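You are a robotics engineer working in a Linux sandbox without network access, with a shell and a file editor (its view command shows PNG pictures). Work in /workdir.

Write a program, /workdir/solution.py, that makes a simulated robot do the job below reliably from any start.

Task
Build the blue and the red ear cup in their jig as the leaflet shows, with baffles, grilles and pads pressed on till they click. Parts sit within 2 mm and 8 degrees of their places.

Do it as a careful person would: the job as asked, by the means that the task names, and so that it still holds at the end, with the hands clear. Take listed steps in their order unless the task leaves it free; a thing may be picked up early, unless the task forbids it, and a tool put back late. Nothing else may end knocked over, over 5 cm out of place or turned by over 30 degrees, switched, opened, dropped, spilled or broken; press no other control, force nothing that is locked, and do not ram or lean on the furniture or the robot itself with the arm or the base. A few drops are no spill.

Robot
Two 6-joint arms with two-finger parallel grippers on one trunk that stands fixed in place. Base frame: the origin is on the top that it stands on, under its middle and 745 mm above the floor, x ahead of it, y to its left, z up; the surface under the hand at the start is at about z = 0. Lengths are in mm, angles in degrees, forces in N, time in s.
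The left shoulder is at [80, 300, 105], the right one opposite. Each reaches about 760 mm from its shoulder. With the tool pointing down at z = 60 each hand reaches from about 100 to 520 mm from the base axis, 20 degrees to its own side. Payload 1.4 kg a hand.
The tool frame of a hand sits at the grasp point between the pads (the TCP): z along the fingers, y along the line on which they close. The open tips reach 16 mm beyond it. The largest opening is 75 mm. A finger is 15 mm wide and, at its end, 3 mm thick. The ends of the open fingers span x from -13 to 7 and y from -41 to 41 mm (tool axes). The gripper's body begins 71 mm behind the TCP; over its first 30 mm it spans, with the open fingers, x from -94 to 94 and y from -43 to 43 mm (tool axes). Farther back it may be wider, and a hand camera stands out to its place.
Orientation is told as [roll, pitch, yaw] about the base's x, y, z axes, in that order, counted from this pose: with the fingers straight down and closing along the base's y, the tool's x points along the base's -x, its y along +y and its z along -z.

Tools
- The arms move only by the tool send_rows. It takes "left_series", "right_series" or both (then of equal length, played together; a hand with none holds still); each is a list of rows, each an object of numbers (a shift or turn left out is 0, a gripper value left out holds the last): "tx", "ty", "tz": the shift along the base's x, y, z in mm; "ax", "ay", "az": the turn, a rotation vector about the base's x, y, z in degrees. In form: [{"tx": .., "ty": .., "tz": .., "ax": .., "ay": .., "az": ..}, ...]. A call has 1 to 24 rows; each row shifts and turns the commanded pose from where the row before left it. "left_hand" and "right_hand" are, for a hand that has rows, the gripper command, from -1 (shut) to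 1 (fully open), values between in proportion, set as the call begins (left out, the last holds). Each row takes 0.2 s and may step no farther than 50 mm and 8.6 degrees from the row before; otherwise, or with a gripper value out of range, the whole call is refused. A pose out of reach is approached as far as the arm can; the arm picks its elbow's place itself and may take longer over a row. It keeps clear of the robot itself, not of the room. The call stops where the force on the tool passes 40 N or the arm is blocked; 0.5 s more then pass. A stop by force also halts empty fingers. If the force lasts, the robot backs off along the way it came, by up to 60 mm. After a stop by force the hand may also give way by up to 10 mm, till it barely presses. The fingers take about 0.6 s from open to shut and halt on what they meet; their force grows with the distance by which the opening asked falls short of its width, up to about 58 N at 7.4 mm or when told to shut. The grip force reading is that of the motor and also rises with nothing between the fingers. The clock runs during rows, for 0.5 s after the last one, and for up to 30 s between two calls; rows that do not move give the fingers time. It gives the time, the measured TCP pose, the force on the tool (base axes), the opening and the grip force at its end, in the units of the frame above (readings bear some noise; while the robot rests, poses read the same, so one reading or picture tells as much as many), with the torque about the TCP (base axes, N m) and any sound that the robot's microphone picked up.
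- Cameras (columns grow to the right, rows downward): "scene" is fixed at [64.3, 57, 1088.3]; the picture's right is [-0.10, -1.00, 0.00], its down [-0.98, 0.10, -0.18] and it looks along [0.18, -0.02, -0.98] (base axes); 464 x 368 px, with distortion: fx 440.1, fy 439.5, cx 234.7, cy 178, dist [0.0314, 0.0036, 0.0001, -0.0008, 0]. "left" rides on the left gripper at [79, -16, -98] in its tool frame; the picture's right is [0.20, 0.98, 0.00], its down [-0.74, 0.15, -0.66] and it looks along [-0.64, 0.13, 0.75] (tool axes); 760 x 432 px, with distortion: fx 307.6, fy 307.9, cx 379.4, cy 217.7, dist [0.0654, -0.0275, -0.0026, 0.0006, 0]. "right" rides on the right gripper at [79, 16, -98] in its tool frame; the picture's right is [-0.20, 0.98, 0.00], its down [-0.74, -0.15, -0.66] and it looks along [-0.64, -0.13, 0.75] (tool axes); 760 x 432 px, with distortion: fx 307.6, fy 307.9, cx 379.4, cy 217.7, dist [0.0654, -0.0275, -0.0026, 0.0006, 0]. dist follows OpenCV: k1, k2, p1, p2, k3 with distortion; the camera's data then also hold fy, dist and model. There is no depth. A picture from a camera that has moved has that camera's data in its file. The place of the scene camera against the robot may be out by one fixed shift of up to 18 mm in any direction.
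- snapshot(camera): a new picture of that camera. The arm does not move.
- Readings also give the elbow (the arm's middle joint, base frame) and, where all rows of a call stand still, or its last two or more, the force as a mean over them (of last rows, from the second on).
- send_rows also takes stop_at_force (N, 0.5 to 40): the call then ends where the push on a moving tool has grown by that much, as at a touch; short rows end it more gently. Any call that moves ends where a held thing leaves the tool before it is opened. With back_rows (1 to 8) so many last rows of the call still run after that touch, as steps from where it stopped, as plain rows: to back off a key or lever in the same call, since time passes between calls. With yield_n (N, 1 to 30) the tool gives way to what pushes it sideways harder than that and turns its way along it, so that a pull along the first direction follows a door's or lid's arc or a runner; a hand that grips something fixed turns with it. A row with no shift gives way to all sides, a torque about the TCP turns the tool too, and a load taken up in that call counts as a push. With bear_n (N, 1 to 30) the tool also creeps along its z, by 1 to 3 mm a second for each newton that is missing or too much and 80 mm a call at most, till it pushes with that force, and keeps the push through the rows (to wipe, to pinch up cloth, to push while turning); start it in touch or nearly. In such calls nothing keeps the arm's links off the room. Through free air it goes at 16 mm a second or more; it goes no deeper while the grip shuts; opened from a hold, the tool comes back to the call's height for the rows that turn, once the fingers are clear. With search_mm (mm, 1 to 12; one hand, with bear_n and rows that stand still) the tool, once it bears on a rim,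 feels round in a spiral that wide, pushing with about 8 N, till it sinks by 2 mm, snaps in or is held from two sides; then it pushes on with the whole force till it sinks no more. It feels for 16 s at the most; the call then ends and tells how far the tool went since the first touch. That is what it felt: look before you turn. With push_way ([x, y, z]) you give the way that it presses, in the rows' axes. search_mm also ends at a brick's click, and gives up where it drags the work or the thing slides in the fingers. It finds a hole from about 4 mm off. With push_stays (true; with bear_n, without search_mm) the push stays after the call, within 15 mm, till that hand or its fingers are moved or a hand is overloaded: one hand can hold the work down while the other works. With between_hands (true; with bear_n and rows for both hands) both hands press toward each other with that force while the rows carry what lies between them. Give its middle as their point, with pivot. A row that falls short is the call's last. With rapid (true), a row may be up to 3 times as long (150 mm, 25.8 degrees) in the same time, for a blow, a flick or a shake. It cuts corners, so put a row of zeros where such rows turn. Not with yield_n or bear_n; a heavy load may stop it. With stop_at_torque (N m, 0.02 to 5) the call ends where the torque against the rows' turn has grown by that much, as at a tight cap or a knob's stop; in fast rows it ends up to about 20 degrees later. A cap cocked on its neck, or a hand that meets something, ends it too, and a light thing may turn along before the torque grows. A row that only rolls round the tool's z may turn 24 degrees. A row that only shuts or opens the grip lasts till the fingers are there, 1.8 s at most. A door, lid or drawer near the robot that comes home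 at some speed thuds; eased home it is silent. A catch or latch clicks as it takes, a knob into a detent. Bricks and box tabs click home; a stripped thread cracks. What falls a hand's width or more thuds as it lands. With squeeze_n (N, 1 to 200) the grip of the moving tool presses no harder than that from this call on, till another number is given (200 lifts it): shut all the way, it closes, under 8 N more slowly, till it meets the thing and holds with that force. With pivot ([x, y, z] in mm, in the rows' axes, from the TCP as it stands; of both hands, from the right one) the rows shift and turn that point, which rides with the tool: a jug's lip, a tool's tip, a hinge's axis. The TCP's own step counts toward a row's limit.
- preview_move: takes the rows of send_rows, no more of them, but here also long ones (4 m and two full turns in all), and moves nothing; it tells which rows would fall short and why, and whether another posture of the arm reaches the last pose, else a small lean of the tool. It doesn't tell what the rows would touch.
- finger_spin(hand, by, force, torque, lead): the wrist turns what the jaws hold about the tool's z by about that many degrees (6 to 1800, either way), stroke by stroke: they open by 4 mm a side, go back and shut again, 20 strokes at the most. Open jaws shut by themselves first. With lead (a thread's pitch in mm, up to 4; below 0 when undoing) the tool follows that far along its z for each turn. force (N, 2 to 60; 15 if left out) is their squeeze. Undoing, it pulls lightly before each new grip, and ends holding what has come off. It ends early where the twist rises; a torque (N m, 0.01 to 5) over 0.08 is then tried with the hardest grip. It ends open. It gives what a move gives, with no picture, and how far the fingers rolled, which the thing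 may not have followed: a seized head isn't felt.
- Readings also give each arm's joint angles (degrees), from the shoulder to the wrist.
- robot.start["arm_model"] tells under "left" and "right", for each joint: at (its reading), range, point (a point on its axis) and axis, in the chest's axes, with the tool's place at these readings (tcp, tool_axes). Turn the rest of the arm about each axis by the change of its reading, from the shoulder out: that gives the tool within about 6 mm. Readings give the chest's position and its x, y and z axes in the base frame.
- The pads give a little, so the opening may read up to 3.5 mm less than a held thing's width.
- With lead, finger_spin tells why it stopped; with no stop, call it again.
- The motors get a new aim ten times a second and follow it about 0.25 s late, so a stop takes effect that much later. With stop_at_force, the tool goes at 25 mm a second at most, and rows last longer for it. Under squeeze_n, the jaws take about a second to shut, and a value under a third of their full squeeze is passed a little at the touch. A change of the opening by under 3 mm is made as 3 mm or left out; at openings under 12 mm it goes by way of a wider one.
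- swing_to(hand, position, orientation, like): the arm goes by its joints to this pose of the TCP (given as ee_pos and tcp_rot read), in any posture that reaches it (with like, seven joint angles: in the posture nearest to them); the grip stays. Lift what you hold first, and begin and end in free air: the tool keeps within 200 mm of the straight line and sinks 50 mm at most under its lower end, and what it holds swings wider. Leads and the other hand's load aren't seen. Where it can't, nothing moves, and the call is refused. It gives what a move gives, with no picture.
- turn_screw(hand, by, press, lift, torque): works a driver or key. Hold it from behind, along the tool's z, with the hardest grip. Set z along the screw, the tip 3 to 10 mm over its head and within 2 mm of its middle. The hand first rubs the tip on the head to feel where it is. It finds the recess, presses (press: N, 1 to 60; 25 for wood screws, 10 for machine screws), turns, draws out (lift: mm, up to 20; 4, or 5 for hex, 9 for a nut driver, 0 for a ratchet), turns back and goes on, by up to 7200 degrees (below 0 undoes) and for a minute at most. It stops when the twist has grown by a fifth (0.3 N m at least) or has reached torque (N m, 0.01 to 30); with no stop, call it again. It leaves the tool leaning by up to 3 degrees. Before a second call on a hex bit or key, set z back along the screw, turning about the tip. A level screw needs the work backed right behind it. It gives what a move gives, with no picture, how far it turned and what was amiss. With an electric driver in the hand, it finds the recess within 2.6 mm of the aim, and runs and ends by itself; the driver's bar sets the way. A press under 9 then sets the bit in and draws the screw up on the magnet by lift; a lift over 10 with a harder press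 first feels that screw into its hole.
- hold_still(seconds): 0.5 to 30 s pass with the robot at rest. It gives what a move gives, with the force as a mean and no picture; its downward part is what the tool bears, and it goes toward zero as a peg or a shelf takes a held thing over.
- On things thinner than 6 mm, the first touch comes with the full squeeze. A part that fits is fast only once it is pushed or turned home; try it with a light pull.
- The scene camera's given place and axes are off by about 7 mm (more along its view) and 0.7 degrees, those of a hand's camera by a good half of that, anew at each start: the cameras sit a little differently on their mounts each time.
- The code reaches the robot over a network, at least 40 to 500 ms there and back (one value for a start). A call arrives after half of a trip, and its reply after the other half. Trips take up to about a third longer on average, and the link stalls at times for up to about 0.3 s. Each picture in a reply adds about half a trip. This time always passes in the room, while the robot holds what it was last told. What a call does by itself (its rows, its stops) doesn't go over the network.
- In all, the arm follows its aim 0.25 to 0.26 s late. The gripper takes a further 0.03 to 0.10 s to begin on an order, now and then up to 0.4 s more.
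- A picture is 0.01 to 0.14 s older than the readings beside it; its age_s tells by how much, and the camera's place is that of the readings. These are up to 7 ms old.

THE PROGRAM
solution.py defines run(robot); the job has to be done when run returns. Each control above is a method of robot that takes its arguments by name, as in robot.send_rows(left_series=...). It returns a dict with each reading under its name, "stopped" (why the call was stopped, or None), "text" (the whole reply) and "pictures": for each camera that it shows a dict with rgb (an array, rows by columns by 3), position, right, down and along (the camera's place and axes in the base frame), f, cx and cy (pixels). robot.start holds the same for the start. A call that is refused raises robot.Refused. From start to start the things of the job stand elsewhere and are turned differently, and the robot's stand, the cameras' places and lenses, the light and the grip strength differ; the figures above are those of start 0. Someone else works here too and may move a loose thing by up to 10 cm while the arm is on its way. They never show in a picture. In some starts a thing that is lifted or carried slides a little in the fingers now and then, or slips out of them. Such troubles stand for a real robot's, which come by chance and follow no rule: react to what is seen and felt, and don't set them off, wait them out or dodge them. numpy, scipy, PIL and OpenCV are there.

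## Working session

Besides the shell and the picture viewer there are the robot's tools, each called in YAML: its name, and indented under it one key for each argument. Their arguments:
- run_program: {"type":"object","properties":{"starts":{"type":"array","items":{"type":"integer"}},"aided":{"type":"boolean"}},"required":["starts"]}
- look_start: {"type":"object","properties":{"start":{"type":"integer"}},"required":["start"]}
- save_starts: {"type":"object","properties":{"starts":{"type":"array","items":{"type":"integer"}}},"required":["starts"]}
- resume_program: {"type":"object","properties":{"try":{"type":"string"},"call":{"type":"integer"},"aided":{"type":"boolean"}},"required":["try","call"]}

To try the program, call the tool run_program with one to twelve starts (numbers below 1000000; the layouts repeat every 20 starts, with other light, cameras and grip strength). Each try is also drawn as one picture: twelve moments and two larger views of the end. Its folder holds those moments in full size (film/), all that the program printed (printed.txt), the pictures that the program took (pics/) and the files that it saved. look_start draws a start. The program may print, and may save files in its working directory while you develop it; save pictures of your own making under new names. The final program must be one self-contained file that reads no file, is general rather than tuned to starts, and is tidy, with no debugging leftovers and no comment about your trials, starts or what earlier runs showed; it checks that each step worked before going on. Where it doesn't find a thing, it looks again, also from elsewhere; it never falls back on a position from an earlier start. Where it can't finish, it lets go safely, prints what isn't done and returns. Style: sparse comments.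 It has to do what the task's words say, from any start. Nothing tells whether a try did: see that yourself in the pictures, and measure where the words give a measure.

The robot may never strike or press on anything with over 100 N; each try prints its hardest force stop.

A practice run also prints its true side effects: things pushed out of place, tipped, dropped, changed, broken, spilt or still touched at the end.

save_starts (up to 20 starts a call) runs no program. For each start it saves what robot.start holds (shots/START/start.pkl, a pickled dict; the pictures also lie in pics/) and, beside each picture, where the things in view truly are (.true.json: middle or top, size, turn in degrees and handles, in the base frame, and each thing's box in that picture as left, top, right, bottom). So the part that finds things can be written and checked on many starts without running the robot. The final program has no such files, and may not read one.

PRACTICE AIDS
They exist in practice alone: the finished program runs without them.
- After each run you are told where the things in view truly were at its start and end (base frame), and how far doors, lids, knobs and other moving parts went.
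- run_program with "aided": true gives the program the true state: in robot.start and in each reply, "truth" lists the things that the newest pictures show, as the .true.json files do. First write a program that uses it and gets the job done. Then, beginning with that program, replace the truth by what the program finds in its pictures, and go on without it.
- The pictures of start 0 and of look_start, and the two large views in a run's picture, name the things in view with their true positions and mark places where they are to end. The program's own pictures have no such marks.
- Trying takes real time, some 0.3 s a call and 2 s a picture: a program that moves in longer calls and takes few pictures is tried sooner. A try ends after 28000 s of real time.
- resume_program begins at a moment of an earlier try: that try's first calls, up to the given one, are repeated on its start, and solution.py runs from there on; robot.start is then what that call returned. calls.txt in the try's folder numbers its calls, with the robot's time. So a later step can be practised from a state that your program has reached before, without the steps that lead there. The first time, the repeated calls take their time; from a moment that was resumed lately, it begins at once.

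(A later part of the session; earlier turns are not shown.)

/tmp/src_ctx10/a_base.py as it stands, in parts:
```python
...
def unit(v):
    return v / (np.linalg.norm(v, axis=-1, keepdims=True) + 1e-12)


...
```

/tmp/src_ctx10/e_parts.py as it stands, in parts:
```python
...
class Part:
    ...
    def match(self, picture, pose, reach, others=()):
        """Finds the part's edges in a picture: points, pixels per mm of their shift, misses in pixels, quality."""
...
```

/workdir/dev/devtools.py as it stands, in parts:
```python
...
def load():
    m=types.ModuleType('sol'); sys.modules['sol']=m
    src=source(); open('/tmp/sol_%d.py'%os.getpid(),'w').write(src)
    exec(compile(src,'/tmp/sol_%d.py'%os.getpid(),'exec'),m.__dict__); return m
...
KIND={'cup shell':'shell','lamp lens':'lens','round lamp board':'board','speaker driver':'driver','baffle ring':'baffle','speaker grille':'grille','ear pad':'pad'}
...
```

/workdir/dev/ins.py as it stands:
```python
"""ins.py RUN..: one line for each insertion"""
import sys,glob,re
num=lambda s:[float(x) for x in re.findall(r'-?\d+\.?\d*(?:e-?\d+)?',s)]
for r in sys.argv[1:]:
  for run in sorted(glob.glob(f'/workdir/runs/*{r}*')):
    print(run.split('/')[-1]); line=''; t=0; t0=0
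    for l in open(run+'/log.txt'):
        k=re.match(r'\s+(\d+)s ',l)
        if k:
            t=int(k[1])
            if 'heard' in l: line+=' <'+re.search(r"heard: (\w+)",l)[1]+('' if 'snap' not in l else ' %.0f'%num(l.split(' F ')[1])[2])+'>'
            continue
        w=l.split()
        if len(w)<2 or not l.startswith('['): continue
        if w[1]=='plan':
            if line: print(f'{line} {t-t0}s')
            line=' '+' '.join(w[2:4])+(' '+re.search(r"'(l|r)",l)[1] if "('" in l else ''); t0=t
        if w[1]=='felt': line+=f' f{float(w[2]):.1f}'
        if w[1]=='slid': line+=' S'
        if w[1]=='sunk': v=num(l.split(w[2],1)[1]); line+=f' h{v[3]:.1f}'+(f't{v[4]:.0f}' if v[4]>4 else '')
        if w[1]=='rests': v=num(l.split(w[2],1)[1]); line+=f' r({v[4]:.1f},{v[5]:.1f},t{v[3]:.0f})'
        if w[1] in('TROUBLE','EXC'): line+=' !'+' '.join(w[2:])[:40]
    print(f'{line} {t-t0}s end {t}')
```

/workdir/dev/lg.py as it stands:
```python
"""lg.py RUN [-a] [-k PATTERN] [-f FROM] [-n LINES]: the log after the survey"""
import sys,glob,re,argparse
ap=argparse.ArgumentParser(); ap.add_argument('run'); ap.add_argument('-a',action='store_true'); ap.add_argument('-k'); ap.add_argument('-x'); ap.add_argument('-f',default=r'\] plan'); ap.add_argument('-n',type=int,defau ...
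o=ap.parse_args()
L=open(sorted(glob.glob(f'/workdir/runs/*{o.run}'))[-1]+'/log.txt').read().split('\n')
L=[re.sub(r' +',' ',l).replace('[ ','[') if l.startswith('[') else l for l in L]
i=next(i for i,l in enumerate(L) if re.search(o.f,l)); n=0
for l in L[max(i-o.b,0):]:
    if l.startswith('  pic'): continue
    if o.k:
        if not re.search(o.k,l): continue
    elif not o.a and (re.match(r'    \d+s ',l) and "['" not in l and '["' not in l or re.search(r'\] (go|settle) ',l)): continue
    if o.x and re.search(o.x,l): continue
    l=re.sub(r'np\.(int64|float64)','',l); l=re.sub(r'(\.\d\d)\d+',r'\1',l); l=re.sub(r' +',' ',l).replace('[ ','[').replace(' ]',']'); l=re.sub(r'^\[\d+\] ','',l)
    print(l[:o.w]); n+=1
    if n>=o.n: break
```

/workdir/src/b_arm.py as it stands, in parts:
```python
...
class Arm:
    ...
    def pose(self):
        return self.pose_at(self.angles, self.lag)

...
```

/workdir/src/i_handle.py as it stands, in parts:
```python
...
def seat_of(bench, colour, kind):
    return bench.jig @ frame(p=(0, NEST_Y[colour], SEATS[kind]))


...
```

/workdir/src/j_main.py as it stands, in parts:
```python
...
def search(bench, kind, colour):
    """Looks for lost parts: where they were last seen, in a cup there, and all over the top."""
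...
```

```bash
cd /workdir; cat dev/ev.py; python dev/ins.py 036 | cut -c1-200
```

```text
"""the true state of a cup's shell, lens, board and baffle at each picture about an index, with the calls between"""
import sys,pickle,re; sys.path.insert(0,'/workdir/dev')
import devtools as D, numpy as np
m=D.load()
for a in sys.argv[1:]:
    run,c,i,*w=a.split(':'); i=int(i); back,fwd=(map(int,w) if w else (2,1))
    d=pickle.load(open(f'/workdir/runs/{run}/data.pkl','rb')); seat=m.seat_of(d['bench'],c,'shell')[:3,3]
    L=open(f'/workdir/runs/{run}/log.txt').read().split('\n'); print('==',a); on=False
    for l in L:
        g=re.match(r'  pic (\d+)',l)
        if g:
            k=int(g[1]); on=i-back<=k<i+fwd
            if i-back<=k<=i+fwd: print('PIC',k,' '.join(f"{D.KIND[t['name']][:2]}{[int(x) for x in t['centre']]}t{t['tilt']}y{t['yaw']:.0f}".replace(' ','') for t in d['truths'][k] if t['name'] in D.KIND and np.hypot(*(t['centre']-seat)[:2])<14))
        elif on and ' tip ' in l and (' n2 ' not in l or '{' in l): print('   ',re.sub(r'\s+',' ',l)[:130])
036_start61
 shell blue l h0.8 r(0.1,0.1,t0) 64s
 shell red r h-0.2 r(0.1,-1.9,t1) 44s
 lens blue l f0.8 h0.3 r(0.3,0.6,t0) 75s
 lens red r f0.2 h0.2 r(-0.1,0.3,t0) 85s
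 board blue l S f0.6 h-0.0 r(-0.3,-0.2,t0) 74s
 board red r f-1.0 h0.3 r(0.2,-0.1,t0) 55s
 baffle blue l S h1.0 r(-0.2,1.3,t0) <snap 28> r(-0.1,-0.0,t0) 73s
 baffle red r h1.7 r(0.3,0.5,t0) <snap 24> r(0.5,-0.9,t0) 67s
 driver blue l f-0.7 h1.6 r(0.1,0.2,t0) 83s
 driver red r f-1.0 h1.8 r(-0.3,-0.1,t0) 68s
 grille blue l h1.9 r(-0.0,1.1,t0) <snap 27> r(-0.1,0.8,t0) 90s
 grille red r h1.1 r(0.0,1.0,t0) <snap 23> r(-0.0,0.6,t0) 69s
 pad blue l h0.3 r(-0.2,1.8,t0) <snap 27> r(-0.2,1.1,t0) 101s
 pad red r h0.9 r(0.6,0.3,t0) <snap 24> r(0.2,0.5,t0) 75s end 1230
036_start62
 shell blue l h1.0 r(-0.1,-0.4,t0) 66s
 aside driver r 53s
 shell red r S h0.2 r(0.4,-2.7,t0) r(-0.4,-1.3,t0) r(0.6,-1.2,t0) 70s
 lens blue r f1.6 S h2.0 f1.7 h-0.2 r(-0.1,0.4,t0) 86s
 lens red r S f1.1 h0.1 r(0.1,0.1,t0) 64s
 board blue l f-0.3 h0.3 r(-0.5,-0.1,t0) 52s
 board red r f0.9 h0.0 r(0.7,0.1,t0) 56s
 baffle blue l h2.1 r(-0.4,1.1,t0) <snap 24> r(-0.2,0.0,t0) 66s
 baffle red r h1.8 r(0.2,1.3,t0) <snap 23> r(0.5,0.2,t0) 62s
 driver blue l f-0.6 h1.6 r(0.2,0.6,t0) 61s
 driver red r f-1.5 h1.2 r(0.1,0.5,t0) 58s
 grille blue l h1.1 r(0.1,2.3,t0) <snap 23> r(-0.1,0.8,t0) 69s
 grille red r S h1.6 r(0.2,1.6,t0) <snap 29> r(0.1,1.0,t0) 64s
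 pad blue r S h4.0t11 r(-0.3,4.0,t2) <snap 16> r(-0.1,3.3,t1) 56s
 pad red r h0.3 r(0.4,0.8,t0) <snap 18> r(-0.1,0.4,t0) 50s end 1093
036_start63
 shell blue l h0.9 r(-0.1,-0.3,t0) 38s
 shell red r h-0.5 r(0.7,-1.7,t0) 53s
 lens blue l f1.1 h0.3 r(-0.2,0.0,t0) 73s
 lens red l S f0.3 h0.4 r(0.5,0.5,t0) 78s
 board blue l f1.3 h0.0 r(0.2,-0.2,t0) 73s
 board red r 0s
 aside board r 45s
 board red r f0.1 h0.3 r(-0.7,0.7,t0) 52s
 baffle blue l h1.3 r(-0.8,-0.1,t2) <snap 28> r(-0.1,-0.0,t0) 70s
 baffle red r h0.1 r(0.4,-1.9,t0) !a baffle does not sit well in the red cu 132s
 baffle red 0s
 aside driver r S 75s
 baffle red 0s
 aside baffle !a baffle is not where it was !no baffle was found for the red cup !no baffle was found for the red cup !no baffle was found for the red cup !no baffle was found for the red cup !no baff
036_start65
 aside driver l 29s
 shell blue l 0s
 aside shell l 48s
 shell blue l h0.4 r(-0.2,-1.5,t1) 38s
 aside board r 34s
 shell red r h-1.8 r(0.3,-2.2,t1) 35s
 lens blue l f1.4 h0.3 r(-0.3,0.4,t0) 74s
 lens red r f1.4 h0.3 r(0.1,-0.6,t0) 62s
 board blue l f0.7 h-0.0 r(-0.1,-0.1,t0) 50s
 board red r f0.0 h0.2 r(0.3,-0.1,t0) 50s
 baffle blue l h2.2 r(-0.2,0.8,t0) <snap 23> r(-0.0,-0.1,t0) 66s
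 baffle red r h1.7 r(0.1,0.6,t0) <snap 21> r(0.1,-1.2,t0) 62s
 driver blue l !the left arm was stopped (out of reach) 19s
 driver blue l f0.7 h0.7 r(0.1,0.2,t0) 52s
 driver red r f-1.5 h1.4 r(0.3,0.6,t0) 48s
 grille blue l h2.2 r(-0.2,1.6,t0) <snap 28> r(-0.1,0.7,t0) 64s
 grille red r S h1.9t9 S h6.4 h6.2 h6.6 h6.4 h6.1 h6.3 h5.9 h6.1 h6.4 h6.1 h6.5 h6.3 h6.5 !a grille does not go into the red cup 207s
 grille red r h1.2 r(-0.3,1.2,t0) <snap 22> r(-0.2,0.4,t0) 50s
 pad blue l h2.0 r(-0.6,2.3,t0) <snap 23> r(-0.2,1.3,t0) 56s
 pad red l !there is no clear way to a pad 3s
 pad red r S h2.2t7 r(-0.5,3.7,t1) <snap 22> r(-0.3,0.2,t1) 70s end 1293
036_start66
 aside lens r 57s
 shell blue r S h0.4 r(-0.1,-0.5,t0) 44s
 aside board l S 49s
 shell red r h-0.1 r(0.3,-1.7,t0) 56s
 lens blue l f1.7 h0.5 r(-0.3,0.4,t0) 64s
 lens red r f0.4 h0.5 r(-0.1,0.1,t0) 50s
 board blue r !there is no clear way to a board 3s
 board blue l S f0.7 h-0.2 r(-0.2,-0.0,t0) 81s
 board red r f-0.3 h0.1 r(0.4,-0.1,t0) 66s
 baffle blue l h1.1 r(0.1,0.5,t0) <snap 23> r(-0.1,-0.5,t0) 69s
 baffle red r S h1.7 r(0.3,0.4,t0) <snap 21> r(0.0,-0.4,t0) 58s
 driver blue r f-0.8 h1.5 r(-0.6,1.8,t5) r(-0.5,3.0,t4) r(-0.0,1.1,t4) r(-0.3,2.5,t4) r(-0.0,2.9,t5) r(0.1,2.6,t0) r(0.3,2.2,t4) !a driver does not sit well in the blue c 98s
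 driver blue l S f-1.6 h1.1 r(-0.5,0.5,t0) 93s
 driver red r S f-0.9 h2.1 r(0.4,0.3,t0) 44s
 grille blue l h2.3 r(-0.1,1.2,t0) <snap 21> r(-0.1,0.7,t0) 86s
 grille red r h2.0 r(-0.2,1.3,t0) <snap 24> r(0.1,0.6,t0) 58s
 pad blue l h1.0 r(-0.5,1.3,t0) <snap 23> r(-0.6,-0.0,t0) 72s
 pad red r S h1.8 r(0.2,1.7,t0) <snap 28> r(0.0,0.5,t0) 65s end 1273
036_start77
 aside board r 43s
 shell blue l S h0.8 r(-0.1,-0.1,t0) 45s
 shell red r h-0.1 r(0.7,-1.1,t0) 44s
 lens blue l f0.1 h0.6 r(0.3,0.5,t0) 71s
 lens red r f0.5 h0.1 r(-0.1,0.2,t0) 59s
 board blue l S f0.9 h-0.1 r(0.1,0.1,t0) 62s
 board red r f1.4 h-0.1 r(0.0,-0.3,t0) 55s
 baffle blue l h2.2 r(-0.2,1.4,t0) <snap 22> r(0.1,0.4,t0) 63s
 baffle red r h-0.0 r(-0.1,0.1,t0) <snap 22> r(0.1,-2.1,t0) 135s
 driver blue 0s
 aside driver !a driver is not where it was 205s
 driver blue l f-0.3 h1.9 r(0.5,0.7,t0) 207s
 driver red l f-0.9 h1.0 r(0.3,0.3,t0) 54s
 grille blue l h1.9 r(-0.2,1.3,t0) <snap 22> r(-0.1,0.7,t0) 65s
 grille red r h2.2 r(0.3,1.2,t0) <snap 22> r(0.3,0.7,t0) 63s
 pad blue l S h1.6 r(-0.4,0.6,t0) <snap 17> r(-0.2,1.3,t0) 62s
 pad red r S h-4.2t6 r(0.6,0.5,t0) <snap 23> r(0.5,0.3,t0) 77s end 1511
036_start78
 shell blue l h0.5 r(-0.1,-1.0,t0) 64s
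 aside pad r 50s
 aside driver l 36s
 shell red r h-0.5 r(0.1,-2.1,t1) 52s
 lens blue l S f1.1 h0.6 r(-0.1,0.2,t0) 69s
 lens red 36s
 aside lens l 55s
 lens red l S f2.7 h-0.1 r(0.2,0.0,t0) 56s
 board blue l f0.2 h0.3 r(-0.1,-0.3,t0) 65s
 board red l S f-0.8 h-0.5 r(0.5,-0.7,t0) 62s
 baffle blue l h2.0 r(-0.2,0.8,t0) <snap 22> r(0.1,-0.3,t0) 58s
 baffle red r h-0.2 r(0.4,-0.1,t2) <snap 22> r(0.6,-2.2,t0) 63s
 driver blue l f-1.5 h2.6 r(-0.1,0.7,t0) 56s
 driver red r f-0.7 h0.6 r(0.6,0.1,t0) 53s
 grille blue l h1.0 r(0.0,1.0,t0) <snap 27> r(-0.0,2.4,t1) 57s
 grille red r h1.5 r(0.1,0.9,t0) <snap 24> r(0.1,0.6,t0) 71s
 pad blue l S h1.6 r(-0.0,1.5,t0) <snap 22> r(-0.1,0.6,t0) 73s
 pad red r S S h0.5 r(0.4,1.4,t0) <snap 23> r(0.4,0.6,t0) 66s end 1208
036_start79
 shell blue l h0.8 r(-0.1,0.1,t0) 69s
 aside lens l 29s
 shell red r h-0.9 r(0.6,-1.7,t1) 51s
 lens blue r f0.8 h0.5 r(0.1,0.3,t0) 59s
 lens red r f0.2 h0.3 r(0.1,0.0,t0) 56s
 board blue l !a board is not where it was 24s
 board blue l f-0.6 S h6.0 f1.1 h0.9 r(0.5,0.8,t0) 74s
 board red r f0.7 h0.1 r(-0.2,-0.2,t0) 58s
 baffle blue l h1.3 r(-0.2,1.9,t0) <snap 23> r(-0.1,-0.2,t0) 72s
 baffle red r h1.4 r(0.2,0.0,t2) <snap 24> r(-0.0,-2.4,t0) 80s
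 driver blue l f1.0 h0.5 r(-0.5,1.1,t0) 98s
 driver red r 0s
 aside driver r 64s
 driver red r f-0.4 h1.2 r(0.3,0.8,t0) 47s
 grille blue l S h1.5 r(-0.3,1.8,t0) <snap 19> r(-0.1,0.8,t0) 58s
 grille red r S h1.9 r(0.1,0.6,t0) <snap 29> r(-0.1,0.7,t0) 73s
 pad blue l S h4.1t6 r(-0.8,3.6,t1) <snap 28> r(-0.4,0.9,t0) 65s
 pad red r h0.7 r(-0.1,1.6,t0) <snap 22> r(-0.2,0.9,t0) 71s end 1212
```

```bash
cd /workdir; cat src/c_pic.py; sed -n 148,240p src/e_parts.py
```

```text
# ---------------------------------------------------------------- pictures

# A finger's outline as it shows, in the tool's frame, y counted outward from its pad.
FINGER = np.array([[6.1, 20.6, -45.3], [6, 7.6, -13.8], [6, 2.8, 13.7], [6, 0.2, 13.7], [-6.5, -0.2, 13.7],
                   [-46.7, 1.8, -32.3]])
FINGER_ROOT = np.array([[6.1, 24, -60.3], [6.1, 2, -60.3], [-30, 24, -60.3], [-70, 3, -52.3], [-46.7, 12, -32.3],
                        [-6.5, 2.8, 13.7]])


def camera_frame(data):
    return frame(nearest_rotation(np.array([data["right"], data["down"], data["along"]]).T), data["position"])


def finger_points(shape, gap, side):
    return (shape + Y * (gap if gap > 0.5 else -2.2) / 2) * [1, side, 1]


class Picture:
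    """A hand camera's picture with the arm's state when it was taken."""

    def __init__(self, data, arm):
        self.arm, self.raw = arm, np.ascontiguousarray(data["rgb"])
        self.focus, self.centre = np.array([data["f"], data["fy"]]), np.array([data["cx"], data["cy"]])
        self.lens = np.array(data["dist"], float)
        self.angles, self.lag, self.gap = arm.angles.copy(), arm.lag, arm.gap
        self.jig_view = None
        self.update()

    def update(self):
        self.tool = self.arm.pose_at(self.angles, self.lag)
        self.pose = self.tool @ self.arm.mount
        self.free = self.free_of_hand()

    def pixels(self, seen):
        """Pixels of points given in the camera's frame."""
        depth = np.maximum(seen[..., 2], 1e-3)
        x, y = seen[..., 0] / depth, seen[..., 1] / depth
        r = np.minimum(x * x + y * y, 2.6)
        k1, k2, p1, p2, k3 = self.lens
        g = 1 + r * (k1 + r * (k2 + r * k3))
        bent = np.stack([x * g + 2 * p1 * x * y + p2 * (r + 2 * x * x),
                         y * g + p1 * (r + 2 * y * y) + 2 * p2 * x * y], -1)
        return np.clip(bent * self.focus + self.centre, -9000, 9000)

    def project(self, points):
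        return self.pixels((points - self.pose[:3, 3]) @ self.pose[:3, :3])

    def scale_at(self, point):
        """Pixels per millimetre."""
        return self.focus[0] / max((point - self.pose[:3, 3]) @ self.pose[:3, 2], 30)

    def on_level(self, pixels, z):
        K = np.array([[self.focus[0], 0, self.centre[0]], [0, self.focus[1], self.centre[1]], [0, 0, 1]])
        flat = cv2.undistortPoints(np.array(pixels, float).reshape(-1, 1, 2), K, self.lens)[:, 0]
        rays = np.c_[flat, np.ones(len(flat))] @ self.pose[:3, :3].T
        return self.pose[:3, 3] + rays * ((z - self.pose[2, 3]) / np.minimum(rays[:, 2], -1e-3))[:, None]

    def free_of_hand(self):
        mask = np.ones(self.raw.shape[:2], np.uint8)
        to_camera = inverse(self.arm.mount)
        for side in (1, -1):
            corners = finger_points(np.vstack([FINGER, FINGER_ROOT]), self.gap, side)
            for piece in (corners[[1, 2, 3, 4, 5, 11]], corners[[0, 1, 3, 5, 6, 7, 8, 9]]):
                outline = cv2.convexHull(np.int32(self.pixels(apply(to_camera, piece)) * 8))
                cv2.fillConvexPoly(mask, outline, 0, cv2.LINE_8, 3)
        mask[-90:, 60:-60] = 0
        mask[:2] = mask[-2:] = mask[:, :2] = mask[:, -2:] = 0
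        return cv2.erode(mask, np.ones((5, 5), np.uint8))

    def sample(self, image, pixels, how=cv2.INTER_LINEAR):
        flat = np.float32(pixels).reshape(-1, 2)
        padded = np.zeros((-(-max(len(flat), 1) // 256) * 256, 2), np.float32)
        padded[:len(flat)] = flat
        values = cv2.remap(image, padded.reshape(-1, 256, 2), None, how)
        return values.reshape((-1,) + image.shape[2:])[:len(flat)].reshape(pixels.shape[:-1] + image.shape[2:])

    def colours(self, pixels):
        return self.sample(self.raw, pixels) * self.arm.gains

    def roughness(self):
        grey = cv2.GaussianBlur(np.float32(self.raw).mean(-1), (0, 0), 0.8)
        return ramp(np.hypot(*np.gradient(grey)) / (grey + 20), 0.01, 0.05)

    @cached_property
    def unspeckled(self):
        """The picture with small dark spots filled in; thin dark lines stay."""
        strokes = [cv2.line(np.zeros((19, 19), np.uint8), (9 - x, 9 - y), (9 + x, 9 + y), 1)
                   for x, y, _ in np.rint(ring(9, 0, 16)[:8]).astype(int).tolist()]
        return np.min([cv2.morphologyEx(self.raw, cv2.MORPH_CLOSE, stroke) for stroke in strokes], 0)

    def shows(self, pixels):
        return self.sample(self.free, pixels, cv2.INTER_NEAREST) > 0

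    def across_edges(self, pixels, normals, reach, perforated=False):
        """Colours along short lines across edges, with their rates of change."""
        steps = np.arange(-reach - 2.5, reach + 2.51, 0.5)
        line = pixels[:, None] + steps[:, None] * normals[:, None]
        along = normals[:, None, ::-1] * [0.8, -0.8]
        image = self.unspeckled if perforated else self.raw
        colour = sum(np.float32(self.sample(image, line + k * along, cv2.INTER_CUBIC)) for k in (-1, 0, 1))
        colour *= self.arm.gains / 3
        return steps, colour, gaussian_filter1d(colour, 1.3, axis=1, order=1) * 2


def best_edges(steps, strength, trust=1.0):
    """Offset and strength of the best edge on each line."""
    reach = steps[-1] - 2.5
    inner = strength[:, 1:-1]
    peaks = np.zeros_like(strength)
    peaks[:, 1:-1] = inner * ((inner >= strength[:, :-2]) & (inner >= strength[:, 2:]))
    peaks = np.maximum(peaks, 0) * trust * (np.abs(steps) <= reach)
    k = np.clip(np.argmax(np.sqrt(peaks) * np.exp(-0.35 * (steps / reach) ** 2), 1), 1, len(steps) - 2)
    rows = np.arange(len(k))
    a, b, c = strength[rows, k - 1], strength[rows, k], strength[rows, k + 1]
    return steps[k] + np.clip(0.25 * (a - c) / np.minimum(a - 2 * b + c, -1e-6), -0.5, 0.5), peaks[rows, k]


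def edge_normals(project, points, ways, inward):
    """Pixels of edge points, and the unit normals there that point to the inner side."""
    pixels = project(points)
    normals = unit(project(points + 0.1 * ways) - pixels)[:, ::-1] * [-1, 1]
    side = np.sign(np.sum((project(points + 0.1 * inward) - pixels) * normals, 1))
    return pixels, normals * side[:, None]


def fit_pose(pose, misses, scale, prior, spread_of_prior):
    """Robust least squares on misses(pose), in pixels; gives the pose and its information matrix."""
    stiffness = np.diag(1 / np.asarray(spread_of_prior, float) ** 2) if np.ndim(spread_of_prior) == 1 else spread_of_prior
    for _ in range(3):
        miss = misses(pose)
        J = np.array([(misses(nudged(pose, 0.02 * e)) - miss) / 0.02 for e in np.eye(6)]).T
        weight = 1 / (1 + (miss / scale) ** 2) ** 2 / (2 * scale) ** 2
        information = J.T @ (J * weight[:, None])
        pose = nudged(pose, np.linalg.solve(information + stiffness,
                                            stiffness @ step_between(pose, prior) - J.T @ (weight * miss)))
    return pose, information


def find_camera_mount(arm, pictures):
    """Fits the camera's place on the hand to the outline of the open fingers."""
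    mean = Picture.__new__(Picture)
    mean.__dict__.update(pictures[0].__dict__, raw=np.mean([np.float32(p.raw) for p in pictures], 0))
    points, ways, inward = [], [], []
    for side in (1, -1):
        corners = finger_points(FINGER, np.median([p.gap for p in pictures]), side)
        p, w = spread(corners, (16, 12, 3, 5, 24), 0.15)
        points.append(p), ways.append(w), inward.append(corners[[1, 3, 5]].mean(0) - p)
    points, ways, inward = np.vstack(points), np.vstack(ways), np.vstack(inward)
    tool = given = inverse(arm.given_mount)
    for reach in (32, 20, 10, 5, 3, 2, 2):
        pixels, normals = edge_normals(lambda p: mean.pixels(apply(tool, p)), points, ways, inward)
        steps, colour, change = mean.across_edges(pixels, normals, reach)
        offset, strength = best_edges(steps, -change[..., 1] / (colour[..., 1] + 15))
        good = strength > 0.03
        found = pixels + offset[:, None] * normals
        tool, _ = fit_pose(tool, lambda T: np.sum((mean.pixels(apply(T, points)) - found) * normals, 1)[good],
                           reach / 3, given, [8, 8, 8, 0.25, 0.25, 0.25])
    trace("mount", arm.side, (inverse(tool) - arm.given_mount)[:3, 3].round(1), np.mean(good & (np.abs(offset) < 1)).round(2))  # DEV
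    if np.mean(good & (np.abs(offset) < 1)) < 0.6:
        raise Trouble("the %s fingers were not made out" % arm.side)
    arm.mount = inverse(tool)




class Part:
    def __init__(self, kind, colour, pose):
        self.kind, self.colour, self.pose, self.shape = kind, colour, pose, SHAPES[kind]
        self.agreement, self.cup = 0.0, None
        self.clicked = self.checked = self.sought = False
        self.shunts = 0

    @property
    def middle(self):
        return apply(self.pose, Z * self.shape.height / 2)

    @property
    def lowest(self):
        return apply(self.pose, self.shape.rims[:, :3])[:, 2].min()

    @property
    def tilt(self):
        return angle_between(self.pose[:3, 2], Z)

    def suits(self, materials, colours):
        fits = np.ones(colours.shape[:-1], np.float32)
        for code in np.unique(materials[materials > 0]):
            name = self.colour if MATERIALS[code] == "tint" else MATERIALS[code]
            seen = colours[materials == code]
            at_least = 0.6 * likeness("shaded", seen) if name in ("white", "grey") else 0.3 * (self.kind in ("driver", "shell"))
            fits[materials == code] = at_least + (1 - at_least) * likeness(name, seen)
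        return fits

    def hides(self, picture, points):
        to_part = inverse(self.pose)
        return self.shape.cast(apply(to_part, picture.pose[:3, 3]), apply(to_part, points))[1] > 1

    def match(self, picture, pose, reach, others=()):
        """Finds the part's edges in a picture: points, pixels per mm of their shift, misses in pixels, quality."""
        points, across, materials = self.shape.edges(apply(inverse(pose), picture.pose[:3, 3]))
        world, across = apply(pose, points), across @ pose[:3, :3].T
        pixels = picture.project(world)
        shown = picture.shows(pixels)
        for other in others:
            shown[shown] = ~other.hides(picture, world[shown])
        if shown.sum() < 8:
            return np.zeros((0, 8))
        points, world, across, materials, pixels = (a[shown] for a in (points, world, across, materials, pixels))
        ways = unit(picture.project(world + 0.1 * np.cross(across, unit(world - picture.pose[:3, 3]))) - pixels)
        shift = (picture.project(world + 0.1 * across) - pixels) * 10
        normals = ways[:, ::-1] * [-1, 1]
        scale = np.sum(normals * shift, 1)
        normals *= np.sign(scale)[:, None]
        steps, colour, change = picture.across_edges(pixels, normals, reach, self.kind == "grille")
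        trust = 1
        for side, way in ((0, 1), (1, -1)):
            beside, own = np.roll(colour, 3 * way, 1), materials[:, side]
            unlike = 1 - 0.7 * self.suits(materials[:, 1 - side], beside)
            trust = trust * (0.03 + np.where(own[:, None] > 0, self.suits(own, beside), unlike))
        strength = np.linalg.norm(change, axis=-1) / np.sqrt(colour.sum(-1) + 60)
        offset, strength = best_edges(steps, strength, trust)
        return np.c_[points, across * np.abs(scale)[:, None] @ pose[:3, :3], -offset, ramp(strength, 0.08, 0.4)]

    def fit(self, pictures, reaches, leeway, others=(), slack=1.0):
        """Fits the pose to the edges in these pictures, each of which may be out by about the slack."""
        guess, count = self.pose, len(pictures)
        stiffness = np.diag(1 / np.r_[leeway, [slack] * 3 * count] ** 2)
        self.shifts = np.zeros((count, 3))
        for reach in reaches:
            rows, edges = [], []
            for i, picture in enumerate(pictures):
                found = self.match(picture, shifted(self.pose, self.shifts[i]), max(reach * picture.scale_at(self.middle), 1.6), others)
                slopes = found[:, 3:6] @ self.pose[:3, :3].T
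                levers = apply(self.pose, found[:, :3]) - self.middle
                rows.append(np.c_[slopes, np.radians(np.cross(levers, slopes)), np.kron(np.eye(count)[i], slopes)])
                edges.append(found[:, 6:])
            J, (miss, quality) = np.vstack(rows), np.vstack(edges).T
            if len(miss) < 20:
                self.agreement = 0.0
                return self
            scale = np.maximum(reach / 2.5 * np.linalg.norm(J[:, :3], axis=1), 0.6)
            centre = frame(p=Z * self.shape.height / 2)
            away = np.r_[step_between(guess @ centre, self.pose @ centre), self.shifts.ravel()]
            change = np.zeros(len(away))
            for _ in range(4):
                weight = quality / (1 + ((miss + J @ change) / scale) ** 2) ** 2 / (2 * scale) ** 2
                information = J.T @ (J * weight[:, None]) + stiffness
                change = -np.linalg.solve(information, J.T @ (weight * miss) + stiffness @ away)
            self.pose = nudged(self.pose @ centre, change[:6]) @ inverse(centre)
            self.shifts += change[6:].reshape(-1, 3)
        self.agreement = np.mean(quality * (np.abs(miss + J @ change) < 0.9))
        return self
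```

```bash
cd /workdir; cat > dev/bias.py <<'EOF'
"""believed less true place of the held part against its shell, at the first aim (or the look before a feel)"""
import sys,glob,os,pickle,re,collections; sys.path.insert(0,'/workdir/dev')
import devtools as D, numpy as np
m=D.load(); S=collections.defaultdict(list)
ZT=dict(shell=20,lens=13.5,board=21,baffle=33,driver=36,grille=41,pad=46)
show=[a[1:] for a in sys.argv[1:] if a[0]=='+']
for pat in sys.argv[1:]:
  for run in sorted(glob.glob(f'/workdir/runs/{pat}*')):
    if not os.path.exists(run+'/data.pkl'): continue
    d=pickle.load(open(run+'/data.pkl','rb')); b=d['bench']
    if not d['truths'] or not d['truths'][-1]: continue
    seen=[]; kind=None; first=False
    for l in open(run+'/log.txt'):
        g=re.search(r'\] plan (\w+) (blue|red)',l)
        if g: kind,c=g[1],g[2]; first=True; seen=[]
        g=re.match(r'  pic (\d+)',l)
        if g: i=int(g[1])
        if '] aim' in l and first and kind!='shell':
            first=False; seat=m.seat_of(b,c,kind)[:3,3]+[0,0,m.SHAPES[kind].height/2]; est=seen[-1][1]
            near=lambda k:min((t for t in d['truths'][i] if D.KIND.get(t['name'])==k),key=lambda t:np.linalg.norm(t['centre']-est),default=None)
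            t,sh=near(kind),near('shell')
            if t is None or sh is None: continue
            e=(est-seat)-(np.array(t['centre'])-np.r_[sh['centre'][:2],ZT[kind]])
            ray=m.unit(est-d['pics'][i].pose[:3,3]); a=m.unit(ray*[1,1,0])
            if np.abs(e).max()<8: S[kind,c].append([e@a,e@np.cross(m.Z,a)*d['pics'][i].arm.sign,e[2],e@ray])
            if kind in show: print(run[-11:],c,d['pics'][i].arm.side,i,np.round(S[kind,c][-1],1))
        g=re.match(r'  sight (\w+) pic (\d+) agr \S+ at \[(.*?)\]',l)
        if g and g[1]==kind and (not seen or seen[-1][0]!=int(g[2])): seen.append((int(g[2]),np.array(g[3].split(),float)))
for k,v in S.items():
    w=np.array(v); print(*k,len(w),'along, side, z, ray: mean',w.mean(0).round(2),'sd',w.std(0).round(2),'range along',w[:,0].min().round(1),w[:,0].max().round(1))
EOF
python dev/bias.py 02[5-9] 030 036 +baffle
```

```text
025_start41 blue left 132 [ 0.   1.1 -1.1  0.9]
025_start41 red right 153 [ 0.5  0.8 -1.   1.1]
025_start42 blue left 111 [ 0.9  0.2 -0.4  0.9]
025_start42 red right 121 [ 0.5  0.  -1.7  1.6]
026_start45 blue left 120 [-0.8  0.2 -1.1  0.4]
026_start45 red right 129 [-0.9  0.3 -1.5  0.5]
026_start46 blue left 135 [-0.   0.2 -0.9  0.7]
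026_start46 red right 144 [ 0.1 -0.6 -1.6  1.2]
026_start47 blue left 102 [ 0.2 -0.2 -0.8  0.8]
026_start47 red right 112 [-0.9 -0.1 -0.8  0. ]
027_start49 blue left 116 [ 0.4  0.4 -1.2  1.2]
027_start49 red right 126 [-0.1 -0.7 -1.2  0.9]
027_start50 blue left 128 [-0.8  0.3 -0.4 -0.2]
027_start50 red right 137 [-0.3  0.6 -0.9  0.5]
027_start51 blue left 119 [-0.2  0.2 -0.2  0. ]
027_start51 red right 128 [ 0.  -0.4 -1.2  0.9]
027_start52 blue left 114 [ 0.  -0.3 -0.9  0.7]
027_start52 blue right 123 [ 0.7  0.  -2.   2. ]
027_start52 red right 132 [ 0.8 -0.2 -1.4  1.6]
028_start53 blue left 113 [ 0.8  0.1 -0.8  1.1]
028_start53 red right 122 [ 0.3 -0.2 -1.6  1.4]
028_start54 blue left 113 [-0.7 -0.1 -0.8  0.2]
028_start54 red right 122 [ 0.5  0.  -0.5  0.7]
028_start55 blue left 129 [-0.  -0.4 -0.1  0.1]
028_start55 red right 138 [ 0.4 -0.1 -0.8  0.9]
028_start56 blue left 132 [ 0.4 -0.1 -0.9  1. ]
028_start56 red right 141 [-0.1 -0.8 -1.4  1.1]
029_start59 blue left 138 [ 0.3 -0.4 -1.4  1.3]
029_start59 red right 148 [ 0.8 -0.5 -0.5  0.9]
029_start60 blue left 120 [ 0.8  1.3 -0.8  1.1]
029_start60 red right 130 [ 0.2 -0.8 -0.6  0.6]
030_start64 blue left 111 [ 0.5  0.8 -0.4  0.6]
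030_start64 red right 120 [ 0.2 -1.3 -1.2  1.1]
030_start68 blue left 112 [ 0.4  1.  -0.7  0.8]
030_start68 red right 121 [ 1.3 -0.9 -2.   2.4]
030_start70 blue left 122 [ 0.5 -0.1 -1.1  1.1]
030_start70 red right 131 [-0.5 -0.2 -1.7  1. ]
030_start72 blue left 109 [ 0.5 -0.8 -0.6  0.8]
030_start72 red right 119 [ 0.6 -0.5 -1.1  1.3]
030_start76 blue left 103 [ 0.5 -0.4 -0.7  0.8]
030_start76 red right 112 [ 0.3 -0.1 -1.   1. ]
030_start77 blue left 108 [ 0.7  1.7 -0.6  0.9]
030_start77 red right 118 [-0.3  0.5 -0.8  0.4]
030_start79 blue left 109 [-0.3 -1.3 -1.2  0.7]
030_start79 red right 121 [ 1.   1.1 -1.3  1.6]
036_start61 blue left 105 [-0.6  1.  -0.7  0.2]
036_start61 red right 114 [ 0.  -1.1 -0.7  0.5]
036_start62 blue left 112 [-0.7  0.1  0.5 -0.8]
036_start62 red right 121 [ 0.7 -0.3 -1.4  1.5]
036_start63 blue left 113 [-0.1 -0.7 -0.2  0.1]
036_start63 red right 122 [ 0.3  0.2 -2.6  2.2]
036_start65 blue left 121 [-0.  -1.1  0.6 -0.5]
036_start65 red right 132 [ 0.3  0.4 -1.5  1.4]
036_start66 blue left 121 [ 0.1  0.2 -0.6  0.5]
036_start66 red right 130 [ 0.6 -0.8 -0.9  1.1]
036_start77 blue left 109 [ 0.2  0.8 -0.8  0.8]
036_start77 red right 118 [ 0.5  0.5 -0.7  0.9]
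036_start78 blue left 125 [ 0.1  0.4 -0.5  0.5]
036_start78 red right 134 [ 0.5 -0.6 -1.9  1.8]
036_start79 blue left 119 [-0.7 -0.1 -0.9  0.2]
036_start79 red right 128 [ 0.2 -0.7 -0.9  0.8]
lens blue 33 along, side, z, ray: mean [0.47 0.05 0.22 0.2 ] sd [0.53 0.44 0.43 0.49] range along -1.2 1.6
lens red 31 along, side, z, ray: mean [ 0.46 -0.26  0.18  0.23] sd [0.58 0.42 0.4  0.54] range along -0.7 1.8
board blue 31 along, side, z, ray: mean [ 1.16 -0.04 -0.3   0.97] sd [0.59 0.49 0.46 0.57] range along 0.1 2.4
board red 30 along, side, z, ray: mean [ 0.77 -0.06 -0.09  0.55] sd [0.51 0.46 0.31 0.42] range along -0.1 2.0
baffle blue 31 along, side, z, ray: mean [ 0.1   0.13 -0.7   0.61] sd [0.5  0.67 0.5  0.55] range along -0.8 0.9
baffle red 30 along, side, z, ray: mean [ 0.25 -0.21 -1.21  1.1 ] sd [0.5  0.57 0.48 0.51] range along -0.9 1.3
driver blue 31 along, side, z, ray: mean [ 0.48 -0.13 -0.24  0.51] sd [0.65 0.67 0.53 0.68] range along -1.1 2.0
driver red 29 along, side, z, ray: mean [ 0.38 -0.19 -0.44  0.58] sd [0.44 0.53 0.29 0.39] range along -0.6 1.4
grille blue 26 along, side, z, ray: mean [ 0.3  -0.11  0.4  -0.13] sd [0.57 0.72 0.62 0.78] range along -0.7 1.9
grille red 28 along, side, z, ray: mean [ 0.15  0.03  0.33 -0.16] sd [0.74 0.84 1.09 1.16] range along -1.0 2.7
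pad blue 26 along, side, z, ray: mean [ 0.53 -0.08  1.02 -0.44] sd [0.86 0.61 0.61 0.69] range along -1.1 2.7
pad red 25 along, side, z, ray: mean [0.48 0.02 0.33 0.05] sd [0.6  0.66 0.52 0.6 ] range along -0.7 2.1
```

```bash
cd /workdir; cat dev/z.py; python dev/lg.py 030_start77 -k 'pic 10[4-9]|aim|sunk|anchor' -f 'plan baffle' -n 40 -w 190; python dev/z.py 030_start77 106:shell 107:shell 108:shell 108:baffle
```

```text
"""z.py RUN idx[:kind].. : zoomed views about the fingertips, with the fitted part of that picture"""
import sys; sys.path.insert(0,'/workdir/dev')
import devtools as D, numpy as np, cv2, glob, os
m=D.load(); run=os.path.basename(sorted(glob.glob(f'/workdir/runs/*{sys.argv[1]}'))[-1]); d=D.unpickle(run); P=d['pics']; ims=[]; S=int(os.environ.get('S',400)); H=float(os.environ.get('H',95))
for a in sys.argv[2:]:
    i,_,kind=a.partition(':'); p=P[int(i)]; s=[s for s in d['sights'] if s[0]==int(i) and s[1]==kind]
    if s:
        s=max(s,key=lambda s:s[4]); part=m.Part(s[1],s[2],p.pose@s[3]); im=D.overlay(m,p,part,S,H)
    else:
        c=p.pixels(m.apply(m.inverse(p.arm.mount),[0,0,22.])); k=S/2/H
        im=cv2.warpAffine(p.raw,np.array([[k,0,S/2-k*c[0]],[0,k,S/2-k*c[1]]]),(S,S),flags=cv2.INTER_CUBIC); im=((im/255.)**.7*255).astype(np.uint8)
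    cv2.putText(im,a,(4,16),0,.55,(255,255,255),2); ims.append(im)
D.sheet(ims,min(len(ims),int(os.environ.get('C',4))))
 sight baffle pic 104 agr 0.82 at [350.5 410.4 18.9] tilt 1.8 moved [0.3 -0.8 0.4] TRUE [349.0, 411.0, 18.0] t0 y-89.0
 sight baffle pic 105 agr 0.94 at [349.2 409.4 39.9] tilt 1.8 moved [-0.1 -0.1 -0.1] TRUE [347.0, 410.0, 39.0] t0 y-89.0
 sight baffle pic 105 agr 0.96 at [349.3 409.4 39.8] tilt 1.9 moved [0. -0. -0.2] TRUE [347.0, 410.0, 39.0] t0 y-89.0
anchor 152 0.8 [0.66 -0.08 0.3 -0.14 -0.09 0.01]
 sight shell pic 106 agr 0.80 at [246.7 115.5 20.6] tilt 0.0 moved [-0.3 -0.2 -0.1] TRUE [247.0, 117.0, 20.0] t0 y7.0
 sight baffle pic 106 agr 0.96 at [242.1 115.6 58.3] tilt 0.7 moved [-0. -0. -0.2] TRUE [241.0, 117.0, 59.0] t2 y-149.0
 sight baffle pic 106 agr 0.95 at [242. 115.6 58.3] tilt 0.9 moved [-0. -0. -0.2] TRUE [241.0, 117.0, 59.0] t2 y-149.0
anchor 143 0.74 [-0.27 -0.37 -0.06 -0.02 -0.13 -0.2]
 sight shell pic 107 agr 0.78 at [246.8 115.5 20.5] tilt 0.0 moved [-0.2 -0.2 -0.2] TRUE [247.0, 117.0, 20.0] t0 y7.0
 sight baffle pic 107 agr 0.98 at [248. 116.6 42.6] tilt 0.3 moved [-0. 0. 0.] TRUE [247.0, 118.0, 43.0] t1 y-149.0
 sight baffle pic 107 agr 0.98 at [248. 116.6 42.7] tilt 0.4 moved [-0.1 0. 0.1] TRUE [247.0, 118.0, 43.0] t1 y-149.0
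 sight shell pic 108 agr 0.46 at [247.2 115.9 20.7] tilt 0.0 moved [0.1 0.1 0.] TRUE [247.0, 117.0, 20.0] t0 y7.0
 sight baffle pic 108 agr 0.96 at [247.6 114.7 39.3] tilt 0.3 moved [-0. 0.1 0.] TRUE [246.0, 115.0, 40.0] t1 y-151.0
 sight baffle pic 108 agr 0.96 at [247.6 114.8 39.5] tilt 0.4 moved [-0.1 0.1 0.2] TRUE [246.0, 115.0, 40.0] t1 y-151.0
aim [0. 0. -0.] [0.04 -0.59 0.] 6.38 0.2
 sight shell pic 109 agr 0.56 at [247.1 115.9 20.7] tilt 0.0 moved [0.1 0.2 -0.] TRUE [247.0, 117.0, 20.0] t0 y7.0
 sight baffle pic 109 agr 0.96 at [247.5 115. 39.1] tilt 0.3 moved [0. 0. 0.] TRUE [246.0, 115.0, 40.0] t2 y-151.0
 sight baffle pic 109 agr 0.96 at [247.5 115. 39.1] tilt 0.4 moved [0. 0. 0.] TRUE [246.0, 115.0, 40.0] t2 y-151.0
aim [0. 0. -0.] [-0.06 -0.31 0.] 6.2 0.3
sunk baffle 0 [-0.18 0.14 1.97] 1.7
anchor 150 0.74 [0.23 0.13 0.31 0.03 -0.02 0.11]
anchor 154 0.73 [-0.22 0.51 -0.32 0.01 -0.03 0.01]
anchor 138 0.72 [0.9 0.42 0.44 0.11 -0.11 -0.1]
anchor 131 0.69 [-1.54 1.8 0.56 -0.08 -0.05 0.36]
aim [0. 0. 0.] [-0.22 0.09 0.] 6.24 0.2
sunk baffle 0 [-0.45 -0.02 1.38] 0.9
anchor 147 0.72 [1.25 -0.07 0.34 -0. -0.14 -0.24]
anchor 149 0.76 [0.72 0.39 -0.17 -0.01 -0.08 -0.05]
anchor 122 0.62 [0.05 0.52 -0.02 -0.03 -0.16 -0.13]
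anchor 124 0.65 [0.65 0.96 0.2 -0.03 -0.14 0.17]
aim [0. 0. -0.] [0.27 -0.06 0.] 9.21 0.9
sunk driver 0 [-0.73 0.57 2.01] 2.3
anchor 117 0.62 [0.34 -0.22 -0.09 -0.04 -0.02 -0.09]
anchor 119 0.78 [0.93 -0. 0.3 -0.14 -0.27 -0.12]
anchor 140 0.72 [-0.6 -0.78 -0.3 -0.25 0.14 -0.12]
anchor 83 0.72 [0.77 0.06 0.36 0.05 -0.13 0.24]
anchor 94 0.7 [-0.87 -0.12 0.42 0.07 -0.2 -0.17]
aim [0. 0. -0.] [-0.1 -0.13 0.] 10.1 1.0
sunk driver 0 [-0.45 0.99 0.83] 2.3
anchor 103 0.74 [0.25 0.97 0.07 -0.11 0.07 0.02]
```

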